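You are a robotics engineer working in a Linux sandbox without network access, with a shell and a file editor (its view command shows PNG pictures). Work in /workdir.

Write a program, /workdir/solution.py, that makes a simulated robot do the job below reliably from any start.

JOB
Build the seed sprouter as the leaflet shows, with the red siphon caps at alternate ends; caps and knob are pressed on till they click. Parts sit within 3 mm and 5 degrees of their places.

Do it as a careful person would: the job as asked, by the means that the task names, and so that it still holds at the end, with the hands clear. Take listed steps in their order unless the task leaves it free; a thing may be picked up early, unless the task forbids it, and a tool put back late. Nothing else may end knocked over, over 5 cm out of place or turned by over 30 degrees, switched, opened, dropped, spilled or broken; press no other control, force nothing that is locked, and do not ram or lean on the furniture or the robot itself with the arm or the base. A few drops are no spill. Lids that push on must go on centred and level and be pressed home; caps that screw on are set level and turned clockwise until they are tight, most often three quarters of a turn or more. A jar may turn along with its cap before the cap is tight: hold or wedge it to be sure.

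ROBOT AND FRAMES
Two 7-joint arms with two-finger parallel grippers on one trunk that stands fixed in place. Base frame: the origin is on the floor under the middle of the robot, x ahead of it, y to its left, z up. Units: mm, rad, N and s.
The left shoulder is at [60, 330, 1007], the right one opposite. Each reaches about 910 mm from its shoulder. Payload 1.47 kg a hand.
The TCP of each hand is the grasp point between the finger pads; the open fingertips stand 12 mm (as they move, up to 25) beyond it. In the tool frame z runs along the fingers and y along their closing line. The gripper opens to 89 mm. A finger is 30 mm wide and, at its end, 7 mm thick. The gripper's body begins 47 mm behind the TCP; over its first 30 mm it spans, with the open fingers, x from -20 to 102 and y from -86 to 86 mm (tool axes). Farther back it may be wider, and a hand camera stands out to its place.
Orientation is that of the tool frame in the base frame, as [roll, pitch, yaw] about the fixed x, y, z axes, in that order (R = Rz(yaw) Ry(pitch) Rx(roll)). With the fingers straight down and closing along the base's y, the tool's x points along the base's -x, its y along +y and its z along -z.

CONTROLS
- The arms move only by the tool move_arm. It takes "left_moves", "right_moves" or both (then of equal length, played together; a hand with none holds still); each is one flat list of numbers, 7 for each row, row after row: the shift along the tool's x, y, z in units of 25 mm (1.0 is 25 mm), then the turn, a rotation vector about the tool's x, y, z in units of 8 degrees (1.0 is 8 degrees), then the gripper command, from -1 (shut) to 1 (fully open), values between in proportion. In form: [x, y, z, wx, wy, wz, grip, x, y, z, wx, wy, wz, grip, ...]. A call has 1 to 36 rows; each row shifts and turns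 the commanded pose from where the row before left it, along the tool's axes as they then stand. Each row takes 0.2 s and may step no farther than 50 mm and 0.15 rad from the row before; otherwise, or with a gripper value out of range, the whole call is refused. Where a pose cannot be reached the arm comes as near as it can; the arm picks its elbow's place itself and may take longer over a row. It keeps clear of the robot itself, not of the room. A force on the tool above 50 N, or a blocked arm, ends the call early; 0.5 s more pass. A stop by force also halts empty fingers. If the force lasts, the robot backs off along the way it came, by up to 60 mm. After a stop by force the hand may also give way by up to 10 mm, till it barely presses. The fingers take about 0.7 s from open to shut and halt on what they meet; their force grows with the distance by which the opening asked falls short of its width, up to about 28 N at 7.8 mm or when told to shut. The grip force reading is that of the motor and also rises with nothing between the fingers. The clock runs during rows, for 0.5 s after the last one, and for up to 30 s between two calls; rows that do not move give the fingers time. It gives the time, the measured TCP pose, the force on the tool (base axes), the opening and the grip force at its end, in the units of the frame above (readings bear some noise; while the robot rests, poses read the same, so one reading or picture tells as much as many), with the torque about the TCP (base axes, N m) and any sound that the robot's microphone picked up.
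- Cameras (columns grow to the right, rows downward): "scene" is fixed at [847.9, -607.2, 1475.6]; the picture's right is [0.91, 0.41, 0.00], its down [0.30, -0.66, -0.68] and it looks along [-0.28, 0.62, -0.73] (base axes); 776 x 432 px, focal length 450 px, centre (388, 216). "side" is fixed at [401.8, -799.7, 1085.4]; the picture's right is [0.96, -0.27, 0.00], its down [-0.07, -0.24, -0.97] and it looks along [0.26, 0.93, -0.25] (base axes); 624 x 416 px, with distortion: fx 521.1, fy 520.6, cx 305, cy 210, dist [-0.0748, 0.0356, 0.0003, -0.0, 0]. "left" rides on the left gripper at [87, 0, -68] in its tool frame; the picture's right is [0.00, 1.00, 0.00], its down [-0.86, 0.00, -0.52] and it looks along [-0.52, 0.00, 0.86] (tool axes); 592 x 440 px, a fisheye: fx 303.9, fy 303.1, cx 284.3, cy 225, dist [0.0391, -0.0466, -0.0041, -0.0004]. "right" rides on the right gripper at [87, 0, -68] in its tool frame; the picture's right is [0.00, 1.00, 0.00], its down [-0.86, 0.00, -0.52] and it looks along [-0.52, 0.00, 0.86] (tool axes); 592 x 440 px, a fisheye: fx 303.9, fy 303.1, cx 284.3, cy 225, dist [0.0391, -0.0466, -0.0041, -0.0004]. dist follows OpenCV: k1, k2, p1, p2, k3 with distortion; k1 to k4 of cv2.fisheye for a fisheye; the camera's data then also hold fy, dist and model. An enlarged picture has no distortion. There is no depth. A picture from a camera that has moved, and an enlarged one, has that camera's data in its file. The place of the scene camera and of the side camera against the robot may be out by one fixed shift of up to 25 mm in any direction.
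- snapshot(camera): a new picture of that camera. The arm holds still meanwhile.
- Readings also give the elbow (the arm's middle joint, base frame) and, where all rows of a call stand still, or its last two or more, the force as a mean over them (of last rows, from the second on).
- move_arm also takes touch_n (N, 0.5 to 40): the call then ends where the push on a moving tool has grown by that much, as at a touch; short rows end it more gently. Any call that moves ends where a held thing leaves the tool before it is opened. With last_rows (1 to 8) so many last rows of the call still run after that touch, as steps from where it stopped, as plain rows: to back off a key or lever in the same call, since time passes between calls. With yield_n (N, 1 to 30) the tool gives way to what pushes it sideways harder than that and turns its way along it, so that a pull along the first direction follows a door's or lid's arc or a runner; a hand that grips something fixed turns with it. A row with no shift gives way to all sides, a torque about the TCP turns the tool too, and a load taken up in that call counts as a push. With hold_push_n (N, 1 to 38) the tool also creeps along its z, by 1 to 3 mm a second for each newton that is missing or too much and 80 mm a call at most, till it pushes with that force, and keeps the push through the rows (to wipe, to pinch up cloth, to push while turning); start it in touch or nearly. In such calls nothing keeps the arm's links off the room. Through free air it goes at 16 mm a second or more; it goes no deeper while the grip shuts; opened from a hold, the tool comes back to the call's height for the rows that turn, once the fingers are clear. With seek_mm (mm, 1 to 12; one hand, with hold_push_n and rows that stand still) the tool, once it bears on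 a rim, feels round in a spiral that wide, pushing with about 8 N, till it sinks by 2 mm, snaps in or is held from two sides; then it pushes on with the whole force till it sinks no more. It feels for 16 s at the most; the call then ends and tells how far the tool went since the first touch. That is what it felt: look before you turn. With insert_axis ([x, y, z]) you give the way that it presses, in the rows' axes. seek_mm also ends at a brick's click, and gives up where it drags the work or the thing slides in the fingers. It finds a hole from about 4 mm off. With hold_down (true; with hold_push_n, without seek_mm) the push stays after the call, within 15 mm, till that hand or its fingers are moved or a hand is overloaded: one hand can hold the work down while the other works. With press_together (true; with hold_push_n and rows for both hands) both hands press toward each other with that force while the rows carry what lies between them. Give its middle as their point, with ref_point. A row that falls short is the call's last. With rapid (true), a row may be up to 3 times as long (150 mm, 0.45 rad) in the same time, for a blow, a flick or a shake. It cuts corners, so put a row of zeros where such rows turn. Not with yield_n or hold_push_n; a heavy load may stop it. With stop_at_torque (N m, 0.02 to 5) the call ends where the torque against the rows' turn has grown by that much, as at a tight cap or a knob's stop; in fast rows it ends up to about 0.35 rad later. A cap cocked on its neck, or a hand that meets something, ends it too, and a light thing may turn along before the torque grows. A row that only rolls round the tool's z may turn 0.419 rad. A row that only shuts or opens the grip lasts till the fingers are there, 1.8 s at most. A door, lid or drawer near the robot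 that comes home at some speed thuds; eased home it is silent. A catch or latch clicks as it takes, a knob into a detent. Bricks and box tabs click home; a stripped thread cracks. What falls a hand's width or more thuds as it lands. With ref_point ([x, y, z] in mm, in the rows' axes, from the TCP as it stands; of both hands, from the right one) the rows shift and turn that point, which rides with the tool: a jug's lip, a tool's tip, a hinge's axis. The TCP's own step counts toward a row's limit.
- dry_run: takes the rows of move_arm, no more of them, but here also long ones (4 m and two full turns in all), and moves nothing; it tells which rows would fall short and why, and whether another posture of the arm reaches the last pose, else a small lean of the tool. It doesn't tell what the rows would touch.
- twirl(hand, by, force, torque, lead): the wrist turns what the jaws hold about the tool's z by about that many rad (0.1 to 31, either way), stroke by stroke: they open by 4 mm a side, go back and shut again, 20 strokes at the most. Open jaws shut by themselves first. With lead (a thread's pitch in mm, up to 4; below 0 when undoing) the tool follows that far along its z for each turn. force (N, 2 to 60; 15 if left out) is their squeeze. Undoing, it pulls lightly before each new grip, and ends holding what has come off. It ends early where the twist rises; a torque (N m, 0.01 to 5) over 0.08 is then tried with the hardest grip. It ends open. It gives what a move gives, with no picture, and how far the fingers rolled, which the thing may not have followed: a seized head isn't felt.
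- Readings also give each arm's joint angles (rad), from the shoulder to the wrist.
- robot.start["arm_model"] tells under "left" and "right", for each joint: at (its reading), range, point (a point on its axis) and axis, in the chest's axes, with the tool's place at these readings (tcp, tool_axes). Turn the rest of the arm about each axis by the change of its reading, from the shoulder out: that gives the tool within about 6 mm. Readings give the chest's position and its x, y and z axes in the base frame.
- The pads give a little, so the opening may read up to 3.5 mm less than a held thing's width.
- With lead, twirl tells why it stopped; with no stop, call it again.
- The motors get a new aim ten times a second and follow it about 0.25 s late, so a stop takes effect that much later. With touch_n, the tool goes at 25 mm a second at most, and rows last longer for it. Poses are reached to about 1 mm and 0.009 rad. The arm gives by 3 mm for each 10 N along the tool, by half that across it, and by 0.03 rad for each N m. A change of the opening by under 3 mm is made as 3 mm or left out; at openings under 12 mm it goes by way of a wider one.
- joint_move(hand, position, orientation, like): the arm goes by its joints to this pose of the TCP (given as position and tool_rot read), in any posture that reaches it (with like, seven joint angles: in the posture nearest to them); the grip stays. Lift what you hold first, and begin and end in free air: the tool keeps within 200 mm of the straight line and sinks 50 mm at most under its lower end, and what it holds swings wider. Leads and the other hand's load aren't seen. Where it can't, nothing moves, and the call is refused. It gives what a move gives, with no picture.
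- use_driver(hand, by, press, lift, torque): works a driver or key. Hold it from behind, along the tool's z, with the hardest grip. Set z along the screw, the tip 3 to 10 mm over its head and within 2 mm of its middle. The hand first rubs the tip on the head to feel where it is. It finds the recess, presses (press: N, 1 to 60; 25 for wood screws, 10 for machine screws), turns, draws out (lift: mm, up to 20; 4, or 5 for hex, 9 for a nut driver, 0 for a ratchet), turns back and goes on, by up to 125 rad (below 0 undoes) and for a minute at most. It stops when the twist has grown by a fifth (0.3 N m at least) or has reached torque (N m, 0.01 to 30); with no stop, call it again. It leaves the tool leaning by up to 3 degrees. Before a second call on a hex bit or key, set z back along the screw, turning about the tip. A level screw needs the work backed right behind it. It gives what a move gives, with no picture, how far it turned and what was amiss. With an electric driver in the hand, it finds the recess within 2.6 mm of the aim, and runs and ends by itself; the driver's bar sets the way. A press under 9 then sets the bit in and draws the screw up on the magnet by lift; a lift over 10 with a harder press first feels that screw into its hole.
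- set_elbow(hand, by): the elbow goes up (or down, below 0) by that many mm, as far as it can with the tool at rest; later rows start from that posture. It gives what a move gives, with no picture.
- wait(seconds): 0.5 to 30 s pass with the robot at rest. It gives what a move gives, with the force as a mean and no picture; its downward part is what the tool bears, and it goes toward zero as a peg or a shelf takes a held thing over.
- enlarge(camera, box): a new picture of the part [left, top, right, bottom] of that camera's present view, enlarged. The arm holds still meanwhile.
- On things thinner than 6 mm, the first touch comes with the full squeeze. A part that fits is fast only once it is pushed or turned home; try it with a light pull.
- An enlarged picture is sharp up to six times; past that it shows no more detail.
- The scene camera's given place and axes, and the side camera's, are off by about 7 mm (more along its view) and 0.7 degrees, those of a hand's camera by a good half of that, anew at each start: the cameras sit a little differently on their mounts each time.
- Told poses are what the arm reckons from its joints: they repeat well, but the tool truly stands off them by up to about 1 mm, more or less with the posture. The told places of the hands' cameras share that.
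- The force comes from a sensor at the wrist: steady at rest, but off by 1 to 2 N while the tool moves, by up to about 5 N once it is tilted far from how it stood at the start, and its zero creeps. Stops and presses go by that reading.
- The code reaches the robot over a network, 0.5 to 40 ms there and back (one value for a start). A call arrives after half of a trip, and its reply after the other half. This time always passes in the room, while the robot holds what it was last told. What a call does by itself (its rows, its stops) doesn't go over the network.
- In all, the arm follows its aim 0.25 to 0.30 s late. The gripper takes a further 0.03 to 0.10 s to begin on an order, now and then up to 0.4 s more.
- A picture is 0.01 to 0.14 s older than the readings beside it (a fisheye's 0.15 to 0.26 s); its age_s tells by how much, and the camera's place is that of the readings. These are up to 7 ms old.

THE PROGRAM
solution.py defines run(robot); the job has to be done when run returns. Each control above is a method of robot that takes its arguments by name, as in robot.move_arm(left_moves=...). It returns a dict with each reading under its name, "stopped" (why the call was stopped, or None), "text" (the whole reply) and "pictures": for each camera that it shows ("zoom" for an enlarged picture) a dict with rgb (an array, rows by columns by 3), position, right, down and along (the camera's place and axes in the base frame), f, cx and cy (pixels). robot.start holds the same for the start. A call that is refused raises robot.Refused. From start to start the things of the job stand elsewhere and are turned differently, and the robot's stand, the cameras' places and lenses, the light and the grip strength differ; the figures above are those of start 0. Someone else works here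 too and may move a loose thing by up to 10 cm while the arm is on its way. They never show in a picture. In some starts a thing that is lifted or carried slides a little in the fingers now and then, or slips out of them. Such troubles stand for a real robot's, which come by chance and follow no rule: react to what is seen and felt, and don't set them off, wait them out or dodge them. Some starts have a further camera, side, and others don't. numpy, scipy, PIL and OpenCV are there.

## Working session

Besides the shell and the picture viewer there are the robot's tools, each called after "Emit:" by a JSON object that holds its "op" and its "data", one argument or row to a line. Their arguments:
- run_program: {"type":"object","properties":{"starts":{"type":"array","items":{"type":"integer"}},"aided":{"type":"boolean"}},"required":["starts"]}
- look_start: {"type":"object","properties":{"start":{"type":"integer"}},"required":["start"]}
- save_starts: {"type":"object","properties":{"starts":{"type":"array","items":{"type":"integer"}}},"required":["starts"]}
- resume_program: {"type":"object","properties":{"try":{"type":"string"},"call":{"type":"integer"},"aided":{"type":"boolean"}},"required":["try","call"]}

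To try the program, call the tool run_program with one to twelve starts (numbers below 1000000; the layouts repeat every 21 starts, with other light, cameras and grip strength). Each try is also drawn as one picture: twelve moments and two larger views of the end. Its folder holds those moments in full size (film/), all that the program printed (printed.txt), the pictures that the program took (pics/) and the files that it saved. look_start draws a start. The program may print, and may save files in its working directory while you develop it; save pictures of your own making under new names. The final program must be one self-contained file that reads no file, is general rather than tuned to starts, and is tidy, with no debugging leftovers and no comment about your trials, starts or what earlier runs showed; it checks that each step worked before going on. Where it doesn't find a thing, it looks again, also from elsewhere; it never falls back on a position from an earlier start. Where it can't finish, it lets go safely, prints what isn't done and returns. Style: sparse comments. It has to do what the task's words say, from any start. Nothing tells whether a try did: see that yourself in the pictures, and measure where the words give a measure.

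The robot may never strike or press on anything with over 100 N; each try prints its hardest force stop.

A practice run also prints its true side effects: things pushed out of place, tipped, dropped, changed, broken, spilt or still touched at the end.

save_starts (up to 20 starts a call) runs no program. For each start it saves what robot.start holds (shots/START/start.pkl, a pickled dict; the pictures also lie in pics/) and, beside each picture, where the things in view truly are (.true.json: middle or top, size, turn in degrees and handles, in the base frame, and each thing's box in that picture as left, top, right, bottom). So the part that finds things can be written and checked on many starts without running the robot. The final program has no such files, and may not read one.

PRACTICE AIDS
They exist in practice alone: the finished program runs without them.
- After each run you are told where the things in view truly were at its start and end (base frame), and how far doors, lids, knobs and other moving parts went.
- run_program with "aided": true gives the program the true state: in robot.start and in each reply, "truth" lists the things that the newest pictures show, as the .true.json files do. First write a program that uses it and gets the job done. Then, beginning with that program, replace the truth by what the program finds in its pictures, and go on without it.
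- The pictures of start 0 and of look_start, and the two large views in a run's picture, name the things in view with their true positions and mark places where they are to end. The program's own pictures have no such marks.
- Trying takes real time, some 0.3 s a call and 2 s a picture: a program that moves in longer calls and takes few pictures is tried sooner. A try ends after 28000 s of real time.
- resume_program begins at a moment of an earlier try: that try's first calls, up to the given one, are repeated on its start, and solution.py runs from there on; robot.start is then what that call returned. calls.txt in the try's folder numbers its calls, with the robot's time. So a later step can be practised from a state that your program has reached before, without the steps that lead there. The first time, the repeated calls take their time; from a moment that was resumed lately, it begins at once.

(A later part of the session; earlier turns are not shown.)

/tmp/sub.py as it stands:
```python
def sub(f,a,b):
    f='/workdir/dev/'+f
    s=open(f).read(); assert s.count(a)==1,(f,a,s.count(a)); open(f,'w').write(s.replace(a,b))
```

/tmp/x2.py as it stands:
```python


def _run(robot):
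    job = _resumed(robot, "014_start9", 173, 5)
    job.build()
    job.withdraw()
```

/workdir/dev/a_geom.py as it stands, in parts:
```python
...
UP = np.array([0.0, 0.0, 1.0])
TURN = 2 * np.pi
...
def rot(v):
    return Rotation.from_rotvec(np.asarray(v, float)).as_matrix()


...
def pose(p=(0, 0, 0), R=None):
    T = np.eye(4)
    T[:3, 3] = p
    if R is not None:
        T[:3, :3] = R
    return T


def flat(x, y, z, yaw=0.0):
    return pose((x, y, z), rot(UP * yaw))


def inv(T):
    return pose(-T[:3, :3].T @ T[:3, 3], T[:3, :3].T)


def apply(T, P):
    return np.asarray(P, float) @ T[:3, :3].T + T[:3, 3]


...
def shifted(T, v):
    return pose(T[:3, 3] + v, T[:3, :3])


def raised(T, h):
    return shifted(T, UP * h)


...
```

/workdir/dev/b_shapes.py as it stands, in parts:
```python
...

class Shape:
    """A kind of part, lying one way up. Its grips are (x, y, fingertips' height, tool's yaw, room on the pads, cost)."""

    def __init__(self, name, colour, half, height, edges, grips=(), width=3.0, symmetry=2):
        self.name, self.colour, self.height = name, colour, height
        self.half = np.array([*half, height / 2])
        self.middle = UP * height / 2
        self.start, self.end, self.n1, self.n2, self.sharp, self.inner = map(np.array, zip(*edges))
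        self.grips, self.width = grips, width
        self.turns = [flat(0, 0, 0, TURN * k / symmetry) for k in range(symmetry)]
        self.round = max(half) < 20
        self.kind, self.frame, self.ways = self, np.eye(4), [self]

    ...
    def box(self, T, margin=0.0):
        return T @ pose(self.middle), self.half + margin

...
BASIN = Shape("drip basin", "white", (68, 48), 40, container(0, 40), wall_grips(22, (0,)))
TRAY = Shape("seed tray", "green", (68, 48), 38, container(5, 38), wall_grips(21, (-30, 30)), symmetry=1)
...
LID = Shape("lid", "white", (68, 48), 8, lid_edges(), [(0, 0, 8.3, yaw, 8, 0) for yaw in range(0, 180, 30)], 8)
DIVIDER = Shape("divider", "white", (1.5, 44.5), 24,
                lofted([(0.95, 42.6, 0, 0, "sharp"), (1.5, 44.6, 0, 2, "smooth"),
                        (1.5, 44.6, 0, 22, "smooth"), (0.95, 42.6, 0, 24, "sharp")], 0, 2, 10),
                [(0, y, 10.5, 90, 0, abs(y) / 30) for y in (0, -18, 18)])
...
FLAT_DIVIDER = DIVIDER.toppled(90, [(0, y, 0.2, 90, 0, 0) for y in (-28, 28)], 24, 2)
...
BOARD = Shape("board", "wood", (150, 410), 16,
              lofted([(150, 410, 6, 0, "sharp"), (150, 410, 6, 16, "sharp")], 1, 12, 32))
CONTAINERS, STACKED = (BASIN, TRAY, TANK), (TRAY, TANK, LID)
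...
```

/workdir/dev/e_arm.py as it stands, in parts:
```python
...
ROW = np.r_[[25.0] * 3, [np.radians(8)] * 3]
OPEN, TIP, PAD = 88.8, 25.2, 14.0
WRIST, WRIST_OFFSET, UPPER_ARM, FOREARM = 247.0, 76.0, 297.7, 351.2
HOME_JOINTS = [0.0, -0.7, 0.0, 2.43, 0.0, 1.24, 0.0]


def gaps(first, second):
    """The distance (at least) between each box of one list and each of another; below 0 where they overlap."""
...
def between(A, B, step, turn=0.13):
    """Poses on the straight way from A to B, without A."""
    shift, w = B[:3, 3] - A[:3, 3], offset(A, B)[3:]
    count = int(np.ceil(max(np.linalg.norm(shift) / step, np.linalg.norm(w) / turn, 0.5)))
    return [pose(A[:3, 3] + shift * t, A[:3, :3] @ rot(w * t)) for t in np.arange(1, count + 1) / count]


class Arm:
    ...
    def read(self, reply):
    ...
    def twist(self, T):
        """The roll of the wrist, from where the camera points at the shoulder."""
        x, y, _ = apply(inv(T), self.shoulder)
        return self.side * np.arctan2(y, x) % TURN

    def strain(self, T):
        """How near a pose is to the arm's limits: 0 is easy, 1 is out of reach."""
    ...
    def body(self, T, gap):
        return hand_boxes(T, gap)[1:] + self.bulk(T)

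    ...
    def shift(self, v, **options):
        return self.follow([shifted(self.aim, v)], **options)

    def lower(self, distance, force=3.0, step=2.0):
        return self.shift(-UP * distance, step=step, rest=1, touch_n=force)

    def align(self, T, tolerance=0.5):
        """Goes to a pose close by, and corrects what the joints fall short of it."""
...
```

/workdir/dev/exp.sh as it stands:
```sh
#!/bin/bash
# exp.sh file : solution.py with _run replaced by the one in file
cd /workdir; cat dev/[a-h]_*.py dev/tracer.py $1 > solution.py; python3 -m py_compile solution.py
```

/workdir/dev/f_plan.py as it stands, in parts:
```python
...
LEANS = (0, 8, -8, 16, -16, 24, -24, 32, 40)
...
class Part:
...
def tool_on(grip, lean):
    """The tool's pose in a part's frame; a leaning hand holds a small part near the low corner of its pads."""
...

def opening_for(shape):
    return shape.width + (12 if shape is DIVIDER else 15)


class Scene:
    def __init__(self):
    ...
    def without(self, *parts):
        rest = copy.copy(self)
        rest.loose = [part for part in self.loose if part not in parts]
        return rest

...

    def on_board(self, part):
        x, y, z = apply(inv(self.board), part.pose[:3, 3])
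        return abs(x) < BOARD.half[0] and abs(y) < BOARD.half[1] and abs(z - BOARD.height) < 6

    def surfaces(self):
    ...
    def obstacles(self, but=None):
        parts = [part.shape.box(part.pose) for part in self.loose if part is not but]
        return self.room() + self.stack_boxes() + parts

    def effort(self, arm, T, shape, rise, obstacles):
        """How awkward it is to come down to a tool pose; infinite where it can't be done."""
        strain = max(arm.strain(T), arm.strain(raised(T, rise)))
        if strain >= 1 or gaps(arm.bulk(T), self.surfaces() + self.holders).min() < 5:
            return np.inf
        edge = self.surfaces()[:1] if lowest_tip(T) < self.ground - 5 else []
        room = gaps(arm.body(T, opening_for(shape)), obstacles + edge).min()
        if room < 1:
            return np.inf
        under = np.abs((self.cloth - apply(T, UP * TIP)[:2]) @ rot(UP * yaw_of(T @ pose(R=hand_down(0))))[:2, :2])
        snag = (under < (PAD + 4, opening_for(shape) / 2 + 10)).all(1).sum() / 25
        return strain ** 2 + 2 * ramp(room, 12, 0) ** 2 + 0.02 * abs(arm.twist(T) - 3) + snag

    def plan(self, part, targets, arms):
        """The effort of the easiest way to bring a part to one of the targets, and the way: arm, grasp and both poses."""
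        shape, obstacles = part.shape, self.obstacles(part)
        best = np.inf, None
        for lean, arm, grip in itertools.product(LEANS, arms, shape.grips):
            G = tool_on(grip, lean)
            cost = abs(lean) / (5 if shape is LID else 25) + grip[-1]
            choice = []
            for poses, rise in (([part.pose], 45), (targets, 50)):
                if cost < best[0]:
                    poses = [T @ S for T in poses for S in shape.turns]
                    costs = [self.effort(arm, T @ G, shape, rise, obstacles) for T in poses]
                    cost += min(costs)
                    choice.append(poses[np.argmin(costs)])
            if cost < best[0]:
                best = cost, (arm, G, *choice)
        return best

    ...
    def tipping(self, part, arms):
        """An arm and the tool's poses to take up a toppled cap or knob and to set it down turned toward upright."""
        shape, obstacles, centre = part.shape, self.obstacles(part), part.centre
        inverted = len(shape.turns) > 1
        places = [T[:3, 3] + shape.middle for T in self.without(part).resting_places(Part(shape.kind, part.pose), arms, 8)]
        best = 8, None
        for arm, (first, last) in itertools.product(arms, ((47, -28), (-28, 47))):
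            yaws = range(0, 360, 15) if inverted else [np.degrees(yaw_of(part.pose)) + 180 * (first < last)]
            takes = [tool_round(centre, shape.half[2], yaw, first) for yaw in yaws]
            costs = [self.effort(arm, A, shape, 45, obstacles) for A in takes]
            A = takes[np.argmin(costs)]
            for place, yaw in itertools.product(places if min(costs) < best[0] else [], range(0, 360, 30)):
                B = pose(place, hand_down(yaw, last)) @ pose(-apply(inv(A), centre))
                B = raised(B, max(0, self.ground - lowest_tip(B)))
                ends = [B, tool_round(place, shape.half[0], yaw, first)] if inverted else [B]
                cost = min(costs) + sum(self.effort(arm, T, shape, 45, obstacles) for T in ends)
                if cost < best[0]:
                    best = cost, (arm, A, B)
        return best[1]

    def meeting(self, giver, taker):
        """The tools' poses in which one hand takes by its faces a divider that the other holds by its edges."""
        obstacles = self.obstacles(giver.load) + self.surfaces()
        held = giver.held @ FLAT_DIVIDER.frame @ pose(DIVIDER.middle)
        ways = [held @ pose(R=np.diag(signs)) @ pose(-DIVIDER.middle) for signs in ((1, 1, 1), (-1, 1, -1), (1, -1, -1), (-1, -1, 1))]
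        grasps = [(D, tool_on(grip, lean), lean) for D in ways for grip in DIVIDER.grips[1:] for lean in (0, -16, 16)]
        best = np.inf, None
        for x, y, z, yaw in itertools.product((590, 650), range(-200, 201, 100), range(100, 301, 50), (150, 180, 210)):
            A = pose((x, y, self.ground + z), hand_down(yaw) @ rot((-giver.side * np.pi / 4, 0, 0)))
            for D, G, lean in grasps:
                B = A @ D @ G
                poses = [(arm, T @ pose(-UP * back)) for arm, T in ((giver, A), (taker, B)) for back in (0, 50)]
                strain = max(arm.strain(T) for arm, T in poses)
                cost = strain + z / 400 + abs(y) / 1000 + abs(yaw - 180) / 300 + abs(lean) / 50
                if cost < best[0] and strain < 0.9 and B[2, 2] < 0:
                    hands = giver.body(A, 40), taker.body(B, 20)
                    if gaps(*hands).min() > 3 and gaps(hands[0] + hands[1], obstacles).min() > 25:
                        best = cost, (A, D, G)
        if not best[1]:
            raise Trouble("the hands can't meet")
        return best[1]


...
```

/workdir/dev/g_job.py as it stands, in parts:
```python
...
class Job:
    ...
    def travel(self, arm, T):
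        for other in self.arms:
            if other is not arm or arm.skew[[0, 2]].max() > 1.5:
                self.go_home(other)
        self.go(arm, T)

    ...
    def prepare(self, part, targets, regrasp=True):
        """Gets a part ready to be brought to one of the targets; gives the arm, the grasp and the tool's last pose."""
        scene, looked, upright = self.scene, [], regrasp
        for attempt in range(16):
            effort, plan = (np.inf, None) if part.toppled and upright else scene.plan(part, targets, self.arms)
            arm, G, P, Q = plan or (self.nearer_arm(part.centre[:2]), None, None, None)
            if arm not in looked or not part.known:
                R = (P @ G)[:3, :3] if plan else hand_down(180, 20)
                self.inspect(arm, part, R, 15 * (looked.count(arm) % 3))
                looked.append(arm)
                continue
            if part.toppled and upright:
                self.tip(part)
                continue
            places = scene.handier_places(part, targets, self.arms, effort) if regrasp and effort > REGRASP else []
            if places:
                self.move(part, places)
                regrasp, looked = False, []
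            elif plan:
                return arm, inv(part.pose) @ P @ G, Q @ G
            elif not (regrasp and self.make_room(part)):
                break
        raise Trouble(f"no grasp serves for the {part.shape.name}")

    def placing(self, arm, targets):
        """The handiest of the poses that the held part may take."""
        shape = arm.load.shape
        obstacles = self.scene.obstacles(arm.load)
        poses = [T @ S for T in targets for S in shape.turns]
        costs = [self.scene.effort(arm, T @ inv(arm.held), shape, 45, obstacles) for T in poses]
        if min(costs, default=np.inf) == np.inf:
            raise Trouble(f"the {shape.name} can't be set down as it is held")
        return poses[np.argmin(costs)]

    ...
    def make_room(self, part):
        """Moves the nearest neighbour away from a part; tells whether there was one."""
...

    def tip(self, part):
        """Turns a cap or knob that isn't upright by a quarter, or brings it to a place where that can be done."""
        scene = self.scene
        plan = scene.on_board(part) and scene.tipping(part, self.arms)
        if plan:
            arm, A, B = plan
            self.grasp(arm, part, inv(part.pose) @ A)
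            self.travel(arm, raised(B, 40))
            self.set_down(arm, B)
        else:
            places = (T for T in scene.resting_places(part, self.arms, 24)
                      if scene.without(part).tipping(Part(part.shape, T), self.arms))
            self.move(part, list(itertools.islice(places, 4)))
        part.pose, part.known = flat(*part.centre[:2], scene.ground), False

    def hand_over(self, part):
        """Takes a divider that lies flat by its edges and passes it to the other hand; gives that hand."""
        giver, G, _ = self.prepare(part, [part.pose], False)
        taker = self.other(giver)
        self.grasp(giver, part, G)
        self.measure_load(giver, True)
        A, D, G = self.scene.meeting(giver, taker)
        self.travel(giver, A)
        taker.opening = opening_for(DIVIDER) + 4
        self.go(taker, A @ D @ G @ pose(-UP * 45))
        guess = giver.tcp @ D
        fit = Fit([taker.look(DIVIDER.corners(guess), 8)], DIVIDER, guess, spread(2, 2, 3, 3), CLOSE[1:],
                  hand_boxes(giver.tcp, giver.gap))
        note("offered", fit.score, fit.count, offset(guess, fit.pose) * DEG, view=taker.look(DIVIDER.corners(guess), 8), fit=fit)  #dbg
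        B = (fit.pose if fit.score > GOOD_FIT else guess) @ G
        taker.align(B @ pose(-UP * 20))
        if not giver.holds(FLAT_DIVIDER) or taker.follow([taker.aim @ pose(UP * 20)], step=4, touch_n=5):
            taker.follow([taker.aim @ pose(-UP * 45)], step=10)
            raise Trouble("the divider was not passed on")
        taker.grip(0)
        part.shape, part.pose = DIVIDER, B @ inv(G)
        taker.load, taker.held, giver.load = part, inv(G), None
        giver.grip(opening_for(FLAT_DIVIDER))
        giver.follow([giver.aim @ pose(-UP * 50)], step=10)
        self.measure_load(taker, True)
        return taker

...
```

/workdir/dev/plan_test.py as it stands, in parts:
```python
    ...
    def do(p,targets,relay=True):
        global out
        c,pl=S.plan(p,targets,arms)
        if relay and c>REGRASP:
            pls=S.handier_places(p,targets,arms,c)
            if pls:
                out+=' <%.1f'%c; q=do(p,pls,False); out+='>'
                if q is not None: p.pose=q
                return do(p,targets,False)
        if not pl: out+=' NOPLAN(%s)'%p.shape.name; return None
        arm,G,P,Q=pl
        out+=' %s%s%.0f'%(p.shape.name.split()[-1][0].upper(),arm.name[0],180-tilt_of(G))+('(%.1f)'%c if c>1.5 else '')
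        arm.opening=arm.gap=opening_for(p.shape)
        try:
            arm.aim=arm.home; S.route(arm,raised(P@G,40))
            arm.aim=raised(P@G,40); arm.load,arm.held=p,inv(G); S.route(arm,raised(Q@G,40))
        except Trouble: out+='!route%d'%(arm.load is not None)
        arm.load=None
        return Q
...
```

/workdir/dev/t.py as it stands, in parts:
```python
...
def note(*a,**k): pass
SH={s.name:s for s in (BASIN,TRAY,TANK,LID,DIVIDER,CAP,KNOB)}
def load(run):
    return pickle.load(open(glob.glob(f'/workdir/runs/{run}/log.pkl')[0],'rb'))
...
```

```bash
cd /workdir; grep -v ' move ' runs/017_start9/notes.txt | cut -c1-420 | head -12; cat > /tmp/v.py <<'EOF'
exec(open('/workdir/dev/t.py').read())
L=load('014_start9')
class R: start=L['start']
arms=[Arm(R,'right'),Arm(R,'left')]
S=Scene(); S.board=flat(674,120,740); S.stack=[BASIN,TRAY,TRAY]; S.top=flat(579,101,756+35+33,np.pi/2)
L=load('017_start9'); P=L['fits'][0]['pose']; print(P)
p=Part(FLAT_DIVIDER,P); S.loose=[p,Part(LID,flat(734,-48,756,np.pi/2))]
for grip in FLAT_DIVIDER.grips:
  for lean in (0,8,-8):
    for Sy in FLAT_DIVIDER.turns:
        T=P@Sy@tool_on(grip,lean); a=arms[0]
        print(grip[1],lean,T[:3,3],'strain %.2f'%a.strain(T),'twist %.0f'%np.degrees(a.twist(T)),gaps(a.body(T,39),S.obstacles(p)).min(0).round())
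EOF
python3 /tmp/v.py
```

```text
3 unwind right [0.1 0.4 0.4 0.1 -0.1 -0.1] [0.0 0.0 0.0 0.0 0.0 0.0 0.0] None
6 fingers left 0.85 [4.1 0.1 -4.3 0.2 0.0 -0.1]
11 fingers right 0.86 [-3.5 -1.2 -1.0 -0.1 0.1 -0.1]
25 find_stack 0.47 [577.5 101.3 823.8]
25 fallen ()
25 survey [673.5 120.1 740.7] ((seed tray [827.0 479.0 751.0] 0.55) (water tank [663.0 515.0 755.0] 0.55) (lid [731.0 -48.0 756.0] 0.55) (divider [649.0 -21.0 761.0] 0.52) (divider [733.0 -243.0 753.0] 0.35) (divider [636.0 -16.0 758.0] 0.21) (divider [635.0 -30.0 751.0] 0.19) (siphon cap [630.0 -110.0 756.0] 0.45) (siphon cap [559.0 -78.0 757.0] 0.44) (knob [640.0 -162.0 755.0] 0.72) (knob [623.0 99.0 748.0] 0.16))
28 refit divider 1 0.82 30 [648.8 -21.8 761.8] [-0.4 0.0 0.3 -2.8 1.5 -0.3] <0>
28 TROUBLE no grasp serves for the divider
44 find_stack 0.46 [577.4 101.2 823.8]
44 fallen ()
44 survey [673.5 120.1 740.7] ((seed tray [828.0 479.0 750.0] 0.56) (water tank [663.0 515.0 754.0] 0.54) (lid [731.0 -48.0 756.0] 0.54) (divider [649.0 -21.0 761.0] 0.51) (divider [731.0 -241.0 754.0] 0.35) (siphon cap [559.0 -78.0 758.0] 0.42) (siphon cap [629.0 -109.0 757.0] 0.41) (knob [640.0 -161.0 755.0] 0.67) (knob [833.0 396.0 757.0] 0.11))
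47 refit divider 1 0.82 30 [648.4 -21.9 761.5] [-0.5 0.4 0.1 -2.6 1.2 -0.0] <1>
[[ -0.07  -0.99  -0.14 648.77]
 [  1.    -0.07  -0.02 -21.82]
 [  0.01  -0.14   0.99 761.82]
 [  0.     0.     0.     1.  ]]
-28 0 [672.75 -20.31 791.  ] strain 0.00 twist 204 [111. 300. 694.  22.  -2. 114.   1.  71.   3.]
-28 0 [617.48 -24.19 782.9 ] strain 0.92 twist 26 [198. 285. 698. -19. -18. 115.   1.  25.  48.]
-28 8 [669.05 -20.58 792.18] strain 0.18 twist 206 [132. 290. 695.  13.  -3. 114.  -1.  54.   6.]
-28 8 [620.7  -23.98 785.09] strain 0.95 twist 24 [203. 295. 698. -19. -19. 114.  -5.  35.  47.]
-28 -8 [675.97 -20.1  793.2 ] strain 0.45 twist 203 [ 95. 308. 694.  30.   8. 114.   8.  85.   4.]
-28 -8 [613.77 -24.46 784.07] strain 0.88 twist 28 [189. 275. 699. -18. -18. 115.   7.   9.  48.]
28 0 [617.48 -24.19 782.9 ] strain 0.00 twist 206 [152. 285. 698. -19. -18. 115.   1.  15.  48.]
28 0 [672.75 -20.31 791.  ] strain 0.96 twist 24 [142. 300. 694.  22.  -0. 114.   1.  36.   3.]
28 8 [613.77 -24.46 784.07] strain 0.59 twist 208 [172. 275. 699. -18. -18. 115.   7.   3.  48.]
28 8 [675.97 -20.1  793.2 ] strain 0.99 twist 23 [148. 308. 694.  29.   9. 114.   9.  38.   4.]
28 -8 [620.7  -23.98 785.09] strain 0.00 twist 204 [135. 295. 698. -19. -19. 114.  -5.  30.  47.]
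28 -8 [669.05 -20.58 792.18] strain 0.93 twist 26 [140. 290. 695.  13.  -3. 114.  -1.  35.   6.]
```

```bash
cd /workdir/dev; grep -n 'effort(' f_plan.py g_job.py; cat > /tmp/e.py <<'EOF'
exec(open('/tmp/sub.py').read())
sub('f_plan.py','def effort(self, arm, T, shape, rise, obstacles):','def effort(self, arm, T, gap, rise, obstacles):')
sub('f_plan.py','arm.body(T, opening_for(shape)), obstacles + edge','arm.body(T, gap), obstacles + edge')
sub('f_plan.py','(PAD + 4, opening_for(shape) / 2 + 10)','(PAD + 4, gap / 2 + 10)')
sub('f_plan.py','self.effort(arm, T @ G, shape, rise, obstacles)','self.effort(arm, T @ G, shape.opening, rise, obstacles)')
sub('f_plan.py','self.effort(arm, A, shape, 45','self.effort(arm, A, shape.opening, 45')
sub('f_plan.py','self.effort(arm, T, shape, 45','self.effort(arm, T, shape.opening, 45')
sub('g_job.py','T @ inv(arm.held), shape, 45','T @ inv(arm.held), shape.opening, 45')
sub('f_plan.py','''def opening_for(shape):
    return shape.width + (12 if shape is DIVIDER else 15)


''','')
s=open('g_job.py').read()
import re
s=re.sub(r'opening_for\((\w+)\)',r'\1.opening',s); open('g_job.py','w').write(s)
sub('b_shapes.py','''        self.grips, self.width = grips, width
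''','''        self.grips, self.width = grips, width
        self.opening = min(width + (12 if min(half) < 13 else 15), OPEN)
''')
sub('b_shapes.py','''class Shape:
''','''OPEN, TIP, PAD = 88.8, 25.2, 14.0


class Shape:
''')
sub('e_arm.py','''OPEN, TIP, PAD = 88.8, 25.2, 14.0
''','')
sub('f_plan.py','(([part.pose], 45), (targets, 50))','(([part.pose], 45), (targets or [part.pose], 50))')
sub('g_job.py','self.prepare(part, [part.pose], False)','self.prepare(part, [], False)')
sub('f_plan.py','''    def meeting(self''','''    def dragging(self, part, targets, arms):
        """An arm, its pose with the fingertips on a part, and a shift that brings the part to where it can be taken."""
        shape, rest = part.shape, self.without(part)
        obstacles = rest.obstacles()
        in_way = obstacles + self.holders
        least = np.minimum(gaps([shape.box(part.pose)], in_way), 4) - 1
        top = pose(apply(part.pose, UP * shape.height))
        hands = [(arm, top @ tool_on((0, 0, 0, yaw, PAD, 0), lean), abs(lean) / 25)
                 for arm in arms for yaw in range(0, 360, 30) for lean in LEANS]
        hands = [(arm, T, cost + self.effort(arm, T, 0, 45, obstacles)) for arm, T, cost in hands]
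        hands = [hand for hand in hands if hand[2] < np.inf]
        best = np.inf, None
        for distance, heading in itertools.product((15, 30, 50, 80, 120), np.arange(12) * TURN / 12):
            v = rot(UP * heading) @ (distance, 0, 0)
            way = [shape.box(T) for T in between(part.pose, shifted(part.pose, v), 10)]
            there = Part(shape, shifted(part.pose, v))
            if hands and distance / 40 < best[0] and (gaps(way, in_way) > least).all() and self.supports(there, part):
                cost, arm, T = min(((cost + self.effort(arm, shifted(T, v), 0, 45, obstacles), arm, T) for arm, T, cost in hands),
                                   key=lambda option: option[0])
                cost = cost / 3 + distance / 40 + rest.plan(there, targets, arms)[0]
                if cost < best[0]:
                    best = cost, (arm, T, v)
        return best[1]

    def meeting(self''')
sub('f_plan.py','''(gaps(way, in_way) > least).all() and self.supports(there, part):''','''(gaps(way, in_way) > least).all() and self.over_board(there.pose, 25):''')
sub('f_plan.py','''    def on_board(self, part):
        x, y, z = apply(inv(self.board), part.pose[:3, 3])
        return abs(x) < BOARD.half[0] and abs(y) < BOARD.half[1] and abs(z - BOARD.height) < 6
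''','''    def over_board(self, T, margin=0.0):
        return (np.abs(apply(inv(self.board), T[:3, 3])[:2]) < BOARD.half[:2] - margin).all()

    def on_board(self, part):
        return self.over_board(part.pose) and abs(part.pose[2, 3] - self.ground) < 6
''')
sub('g_job.py','''            elif not (regrasp and self.make_room(part)):
                break
''','''            elif regrasp and self.make_room(part) or self.drag(part, targets):
                looked = []
            else:
                break
''')
sub('g_job.py','''    def tip(self, part):''','''    def drag(self, part, targets):
        """Slides a low part, under the shut fingers, to where they can get round it; tells whether that was tried."""
        plan = part.shape not in (*CONTAINERS, DIVIDER) and self.scene.dragging(part, targets, self.arms)
        if plan:
            arm, T, v = plan
            note("drag", arm.name, T[:3, 3], T[:3, 2], v)  #dbg
            arm.opening = 0
            self.travel(arm, raised(T, 25))
            arm.align(raised(T, 25), 1.5)
            arm.lower(35)
            arm.shift(v, step=5, hold_push_n=5)
            arm.aim = arm.tcp
            arm.shift(UP * 35, step=10)
            part.pose, part.known = shifted(part.pose, v), False
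        return bool(plan)

    def tip(self, part):''')
EOF
python3 /tmp/e.py; sed -i 's/opening_for(p.shape)/p.shape.opening/' plan_test.py; ./exp.sh /tmp/x2.py; python3 -c "
exec(open('/workdir/dev/t.py').read())
for k in SH.values(): print(k.name,[w.opening for w in k.ways])"
```

```text
f_plan.py:107:    def effort(self, arm, T, shape, rise, obstacles):
f_plan.py:131:                    costs = [self.effort(arm, T @ G, shape, rise, obstacles) for T in poses]
f_plan.py:245:            costs = [self.effort(arm, A, shape, 45, obstacles) for A in takes]
f_plan.py:251:                cost = min(costs) + sum(self.effort(arm, T, shape, 45, obstacles) for T in ends)
g_job.py:258:        costs = [self.scene.effort(arm, T @ inv(arm.held), shape, 45, obstacles) for T in poses]
drip basin [18.0]
seed tray [18.0]
water tank [18.0]
lid [23]
divider [15.0, 36]
siphon cap [28, 28, 28]
knob [41, 41, 38]
```

Emit:
{"op": "resume_program", "data": {
  "try": "014_start9",
  "call": 173,
  "aided": true
}}

```text
start 9: the program ran to its end; ended at 764 s after 286 calls; force stops 0; side effects: none; picture: runs/018_start9/film.png
truly, at the start (base frame, mm): drip basin middle [729.0, 120.0, 776.0], turned -90.0 degrees; seed tray middle [740.0, 288.0, 775.0], turned -90.0 degrees; divider middle [734.0, -150.0, 768.0], turned -90.0 degrees; seed tray middle [586.0, 274.0, 775.0], turned 160.0 degrees; divider middle [734.0, -195.0, 768.0], turned -90.0 degrees; seed tray middle [835.0, 478.0, 772.0], turned 76.0 degrees; divider middle [734.0, -240.0, 768.0], turned -90.0 degrees; water tank middle [666.0, 515.0, 775.0], turned -111.0 degrees; sprouter lid middle [734.0, -48.0, 765.0], turned -90.0 degrees; siphon cap middle [587.0, -14.0, 764.0], turned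 -168.0 degrees; siphon cap middle [561.0, -79.0, 764.0], turned -53.0 degrees; siphon cap middle [632.0, -110.0, 764.0], turned -21.0 degrees; lid knob middle [642.0, -161.0, 767.0], turned -74.0 degrees; sprouter board middle [674.0, 120.0, 752.0], turned -90.0 degrees
truly, at the end (base frame, mm): drip basin middle [579.0, 102.0, 776.0], turned -90.0 degrees; seed tray middle [579.0, 101.0, 843.0], turned -90.0 degrees; seed tray middle [579.0, 102.0, 810.0], turned 90.0 degrees; divider middle [579.0, 101.0, 842.0], turned -90.0 degrees; seed tray middle [579.0, 101.0, 876.0], turned 91.0 degrees; divider middle [579.0, 100.0, 875.0], turned -90.0 degrees; water tank middle [579.0, 100.0, 909.0], turned -89.0 degrees; sprouter lid middle [579.0, 100.0, 931.0], turned -90.0 degrees; siphon cap middle [579.0, 57.0, 838.0], turned 7.0 degrees; siphon cap middle [578.0, 145.0, 871.0], turned -50.0 degrees; lid knob middle [579.0, 100.0, 942.0], turned -75.0 degrees; door lever middle [389.0, 772.0, 1021.0], turned to -0.0 degrees (shut 0.0, open 40.0)
truly, parts that move: door lever turns from 0 (shut) to 40 (open) degrees: -0 at the start, -0 to -0 on the way, -0 at the end
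calls 286 pictures 64 cpu 28
```

```bash
cd /workdir; awk '$1>27 && $1<75' runs/018_start9/notes.txt | cut -c1-190 | head -70
```

```text
28 refit divider 1 0.82 30 [648.3 -22.0 761.8] [-0.8 0.5 0.3 -2.7 1.7 -0.1] <0>
28 take divider right 0.37 [675.6 -20.2 793.1]
29 move right [675.6 -20.2 823.1] [0.1 -0.4 0.5 0.2 -0.1 -0.0] [0.2 0.0 0.3] 36.50  {}
30 refit divider 1 0.83 39 [649.1 -21.9 761.9] [0.0 -0.8 -0.0 1.5 0.6 -0.0] <1>
31 move right [677.1 -20.1 823.0] [0.1 -0.5 0.2 0.1 0.2 -0.2] [0.4 -0.3 0.2] 36.50  {}
32 move right [677.1 -20.1 801.0] [0.0 -0.2 0.4 0.1 0.2 -0.2] [0.2 -0.1 0.7] 36.50  {touch_n: 6}
33 move right [677.1 -20.1 783.0] [0.8 -0.6 -0.0 0.1 0.2 -0.2] [0.1 -0.2 1.1] 36.50 stopped in row 10 (right hand): the force on the tool changed by as mu {touch_n: 3}
34 move right [677.1 -20.1 790.1] [0.1 -1.0 -0.7 0.2 0.3 -0.2] [-0.2 0.5 2.2] 24.00  {}
34 gripped 24.00 [-0.2 0.5 2.2] [0.0 -0.7 1.7 0.0 0.4 -0.1]
35 move right [677.1 -20.1 830.1] [0.4 -0.6 0.4 0.1 0.1 -0.1] [0.3 -0.2 0.4] 24.00  {}
36 load divider 0.76 44.86 30 24.00 [-1.3 0.1 -0.2 -0.3 0.0 -0.7] <2>
36 load divider 0.76 48.38 30 24.00 [-1.4 0.1 -0.1 -0.3 -0.0 -0.7] <3>
36 SLID
37 move right [650.0 0.0 957.5] [0.4 -0.3 0.2 0.0 -0.2 -0.1] [0.2 -0.1 0.5] 24.00  {}
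38 move left [602.1 69.6 984.0] [-0.5 1.3 0.2 -0.0 -0.0 0.2] [-0.4 0.1 0.1] 18.90  {}
40 offered 0.70 43 [1.0 1.7 0.1 -0.5 0.3 0.3] <4>
41 move left [601.3 53.9 964.7] [-1.2 1.2 0.3 0.3 -0.3 0.3] [-0.4 0.0 0.0] 18.90  {}
42 move left [602.0 53.9 964.9] [-0.9 1.5 0.4 -0.0 -0.2 -0.1] [-0.2 0.1 0.2] 18.90  {}
43 move left [602.5 39.5 951.0] [-1.1 0.9 0.3 -0.0 -0.3 -0.0] [-0.3 0.0 0.4] 18.90  {touch_n: 5}
44 move left [602.5 39.5 951.0] [-1.1 0.9 0.3 -0.0 -0.2 0.1] [-0.5 -0.1 0.3] 2.70  {}
45 move right [650.0 0.0 957.5] [0.2 -0.1 0.4 -0.1 -0.2 -0.0] [0.5 -0.2 0.3] 35.90  {}
46 move right [650.0 -35.4 992.9] [-0.2 -0.0 1.2 -0.1 -0.2 -0.0] [0.3 0.0 0.3] 35.90  {}
47 load divider 0.49 41.67 47 2.70 [-0.3 0.1 0.0 0.1 0.1 -0.1] <5>
47 load divider 0.54 47.20 47 2.70 [-0.2 -0.0 -0.1 0.3 -1.2 -0.0] <6>
47 SLID
48 move right [379.8 -330.0 1057.1] [-0.2 -0.0 0.5 0.1 0.2 0.1] [0.3 0.0 0.4] 35.90  {}
49 unwind right [-0.3 -0.1 -0.0 -0.0 -0.1 0.2] [0.0 0.0 0.0 0.0 0.0 0.0 0.0] None
50 move left [559.4 101.1 915.0] [-0.3 0.7 -0.7 -0.2 -0.1 0.4] [-0.6 0.0 0.2] 2.70  {}
51 stack seed tray 0.74 146 [578.4 101.3 824.0] [-0.1 0.9 -0.0 -0.6 0.0 0.0] <7>
52 load divider 0.46 47.66 51 2.70 [-0.0 -0.1 -0.0 -0.2 0.2 0.1] <8>
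52 load divider 0.46 49.40 51 2.70 [-0.1 0.0 0.2 -0.3 1.5 -0.0] <9>
53 move left [560.3 101.0 914.9] [-0.4 0.6 -0.6 0.0 0.2 0.5] [-0.3 0.1 0.2] 2.70  {}
54 move left [560.3 101.0 900.9] [-0.5 0.5 -0.7 0.0 0.2 0.5] [-0.6 0.2 0.2] 2.70  {touch_n: 5}
55 move left [560.9 101.6 900.2] [-1.0 1.0 -1.3 0.2 -0.1 0.5] [-0.4 0.1 0.2] 2.70  {}
56 move left [561.3 102.0 899.6] [-1.4 0.6 -0.5 0.2 0.2 0.5] [-0.3 0.4 0.2] 2.70  {}
57 move left [561.8 101.7 900.4] [-0.9 1.0 -0.6 -0.1 -0.1 0.5] [-0.4 0.2 0.3] 2.70  {}
58 move left [561.8 101.7 859.4] [-0.3 1.1 0.0 -0.1 -0.1 0.5] [-0.5 0.2 0.8] 2.70 stopped in row 27 (left hand): the force on the tool changed by as muc {touch_n: 4}
58 touch divider [1.2 -0.4 -1.5] [-0.5 0.2 0.8]
58 pressed divider True [1.2 -0.4 -1.5] [-0.5 0.2 0.8]
59 move left [561.8 101.7 865.4] [-0.3 1.1 0.0 -0.1 -0.1 0.5] [-0.5 0.2 0.3] 14.90  {}
60 move left [561.8 101.7 913.4] [-0.7 0.9 0.0 -0.1 -0.1 0.5] [-0.5 0.1 0.3] 14.90  {}
61 move left [561.8 101.7 933.4] [-0.1 1.0 0.5 -0.1 -0.1 0.5] [-0.3 0.1 0.2] 14.90  {}
62 check divider 0.36 46 [-0.7 -1.4 -1.2 -0.0 -0.1 0.3] <10>
63 move left [380.0 330.0 1057.1] [0.1 0.2 0.0 -0.1 0.1 0.2] [-0.4 0.1 0.3] 14.90  {}
64 move right [558.7 -78.2 833.5] [0.6 0.3 0.0 -0.2 -0.1 0.1] [0.2 0.0 0.6] 28.10  {}
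65 sides 1.42 [46.2 27.5] 24.35
65 refit siphon cap 0 0.68 34 [562.0 -78.8 757.7] [3.3 -0.8 0.2 -0.3 -0.1 -0.0] <11>
65 take siphon cap right 0.07 [562.0 -78.7 785.9]
66 move right [562.0 -78.7 815.9] [0.1 0.8 -0.2 0.0 -0.0 0.1] [0.1 0.2 0.5] 28.10  {}
67 refit siphon cap 0 0.64 34 [561.9 -78.8 757.2] [-0.1 -0.0 -0.5 0.0 -0.1 0.0] <12>
68 move right [561.4 -78.1 815.2] [0.8 0.9 -0.0 0.1 -0.1 0.2] [0.2 0.2 0.5] 28.10  {}
69 move right [561.4 -78.1 793.2] [0.6 0.4 -0.3 0.1 -0.1 0.2] [0.1 -0.3 0.3] 28.10  {touch_n: 6}
70 move right [561.4 -78.1 776.2] [0.8 -0.1 -0.0 0.1 -0.1 0.2] [0.4 -0.2 1.0] 28.10 stopped in row 10 (right hand): the force on the tool changed by as mu {touch_n: 3}
70 felt -0.99 756.18 [0.4 -0.2 1.0]
70 refit siphon cap 0 0.63 34 [561.5 -79.0 756.5] [-0.5 -0.2 -0.7 -0.0 -0.0 0.0] <13>
71 move right [560.8 -79.5 784.3] [0.7 0.7 0.1 0.1 -0.2 0.4] [0.4 -0.4 0.5] 28.10  {}
72 move right [560.8 -79.5 784.3] [0.5 0.6 0.0 -0.2 0.2 0.4] [-0.1 0.0 0.6] 15.70  {}
72 gripped 15.70 [-0.1 0.0 0.6] [-0.3 0.6 0.1 -0.3 0.3 0.1]
73 move right [560.8 -79.5 824.3] [0.6 -0.1 0.3 -0.2 0.2 0.4] [0.1 0.0 0.3] 15.70  {}
74 move right [578.5 97.1 903.6] [0.1 1.3 0.4 -0.0 -0.0 0.2] [0.0 -0.1 0.5] 15.70  {}
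```

```bash
cd /workdir; ls dev runs; wc -l dev/*.py; cat dev/build.sh; cat dev/exp.sh; cat dev/tracer.py
```

```text
dev:
a_geom.py
b_shapes.py
base0.py
build.sh
c_vision.py
collect.py
d_survey.py
e_arm.py
exp.sh
f_plan.py
g_job.py
layouts0.pkl
layouts1.pkl
mont.py
plan_test.py
slides.py
survey_test.py
t.py
tracer.py

runs:
002_start1
003_start1
004_start1
005_start1
006_start0
006_start14
006_start4
007_start1
007_start2
008_start1
008_start3
008_start4
008_start5
008_start6
008_start7
009_start10
009_start11
009_start12
009_start13
009_start15
009_start16
009_start17
009_start18
009_start19
009_start6
009_start8
009_start9
013_start14
013_start16
013_start9
014_start14
014_start9
015_start16
016_start16
017_start9
018_start9
    89 dev/a_geom.py
   160 dev/b_shapes.py
    40 dev/base0.py
   189 dev/c_vision.py
    72 dev/collect.py
   204 dev/d_survey.py
   203 dev/e_arm.py
   307 dev/f_plan.py
   521 dev/g_job.py
    11 dev/mont.py
    43 dev/plan_test.py
    27 dev/slides.py
    32 dev/survey_test.py
    89 dev/t.py
    90 dev/tracer.py
  2077 total
#!/bin/bash
# build.sh [final]
cd /workdir
if [ "$1" = final ]; then cat dev/[a-h]_*.py | grep -v '#dbg$' > solution.py; else cat dev/[a-h]_*.py dev/tracer.py > solution.py; fi
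python3 -m py_compile solution.py && wc solution.py
#!/bin/bash
# exp.sh file : solution.py with _run replaced by the one in file
cd /workdir; cat dev/[a-h]_*.py dev/tracer.py $1 > solution.py; python3 -m py_compile solution.py


# ---- development tracer ----
import pickle as _pickle, time as _time, traceback as _tb
DEG = np.array([1, 1, 1, 57.3, 57.3, 57.3])
_LOG = {"calls": [], "notes": [], "fits": []}


def _fmt(a):
    if isinstance(a, np.ndarray):
        return "[" + " ".join("%.1f" % x for x in a.ravel()) + "]"
    if isinstance(a, (float, np.floating)):
        return "%.2f" % a
    if isinstance(a, dict):
        return "{" + ", ".join("%s: %s" % (k, _fmt(v)) for k, v in a.items()) + "}"
    if isinstance(a, (list, tuple)):
        return "(" + " ".join(map(_fmt, a)) + ")"
    return str(a)


def note(*a, view=None, fit=None, shape=None):
    line = "%d " % len(_LOG["calls"]) + " ".join(map(_fmt, a))
    if view is not None:
        line += " <%d>" % len(_LOG["fits"])
        _LOG["fits"].append(dict(call=view.picture.get("_call"), camera=view.camera, hand=view.hand, pose=fit.pose, balance=view.balance,
                                 shape=fit.shape.name, way=fit.shape.kind.ways.index(fit.shape), line=line, edges=fit.edges, support=fit.support))
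    _LOG["notes"].append(line)


class _Spy:
    def __init__(self, robot):
        self._robot, self.start, self.Refused = robot, robot.start, robot.Refused
        _LOG["start"] = robot.start

    def __getattr__(self, name):
        def call(**kw):
            try:
                reply = getattr(self._robot, name)(**kw)
            except self.Refused as e:
                _LOG["calls"].append((name, kw, {"refused": str(e)}))
                note("REFUSED", str(e))
                raise
            kept = dict(reply)
            kept["pictures"] = {k: {**p, "rgb": cv2.imencode(".png", p["rgb"])[1]} for k, p in (reply.get("pictures") or {}).items()}
            for p in (reply.get("pictures") or {}).values():
                p["_call"] = len(_LOG["calls"])
            _LOG["calls"].append((name, kw, kept))
            return reply
        return call


_run = run


def run(robot):
    t0 = _time.process_time()
    try:
        _run(_Spy(robot))
    except Exception:
        note("CRASH", _tb.format_exc())
        print(_tb.format_exc()[-600:])
    print("calls", len(_LOG["calls"]), "pictures", sum(c[0] in ("snapshot", "enlarge") for c in _LOG["calls"]),
          "cpu %.0f" % (_time.process_time() - t0))
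    open("notes.txt", "w").write("\n".join(_LOG["notes"]) + "\n")
    _pickle.dump(_LOG, open("log.pkl", "wb"))


def _resumed(robot, folder, call, done):
    "A job in the state of an earlier try; development only."
    L = _pickle.load(open(f"/workdir/runs/{folder}/log.pkl", "rb"))
    now, robot.start = robot.start, L["start"]
    _LOG["start"] = L["start"]
    job = Job(robot)
    for arm in job.arms:
        arm.read(now)
        arm.aim, arm.opening = arm.tcp, arm.gap if arm.gap > 1 else 0
    job.done = [BASIN, *ORDER][:done]
    scene = job.scene
    scene.stack = [s for s in job.done if s in (BASIN, *STACKED)]
    scene.divided = bool(done) and job.done[-1] in (DIVIDER, CAP)
    truths = [t for c in L["calls"][:call] for t in c[2].get("truth", [])]
    basin = [t for t in truths if t["name"] == "drip basin"][-1]
    z = 756 + scene.stack_height()
    if done:
        top = [t for t in truths if abs(t.get("foot_top_z", [0])[0] - z) < 3 and np.hypot(*np.subtract(t["centre"], basin["centre"])[:2]) < 8
               and t["size"][0] > 100][-1]
        scene.top = flat(*top["centre"][:2], z, np.radians(top["yaw"]))
    firsts = {tuple(t["centre"]): t for c in L["calls"][:25] for t in c[2].get("truth", []) if t["name"] == "divider"}
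    scene.holders = [(flat(*t["centre"][:2], 760, np.radians(t["yaw"])), np.array([6.0, 38, 4])) for t in firsts.values()]
    return job
```

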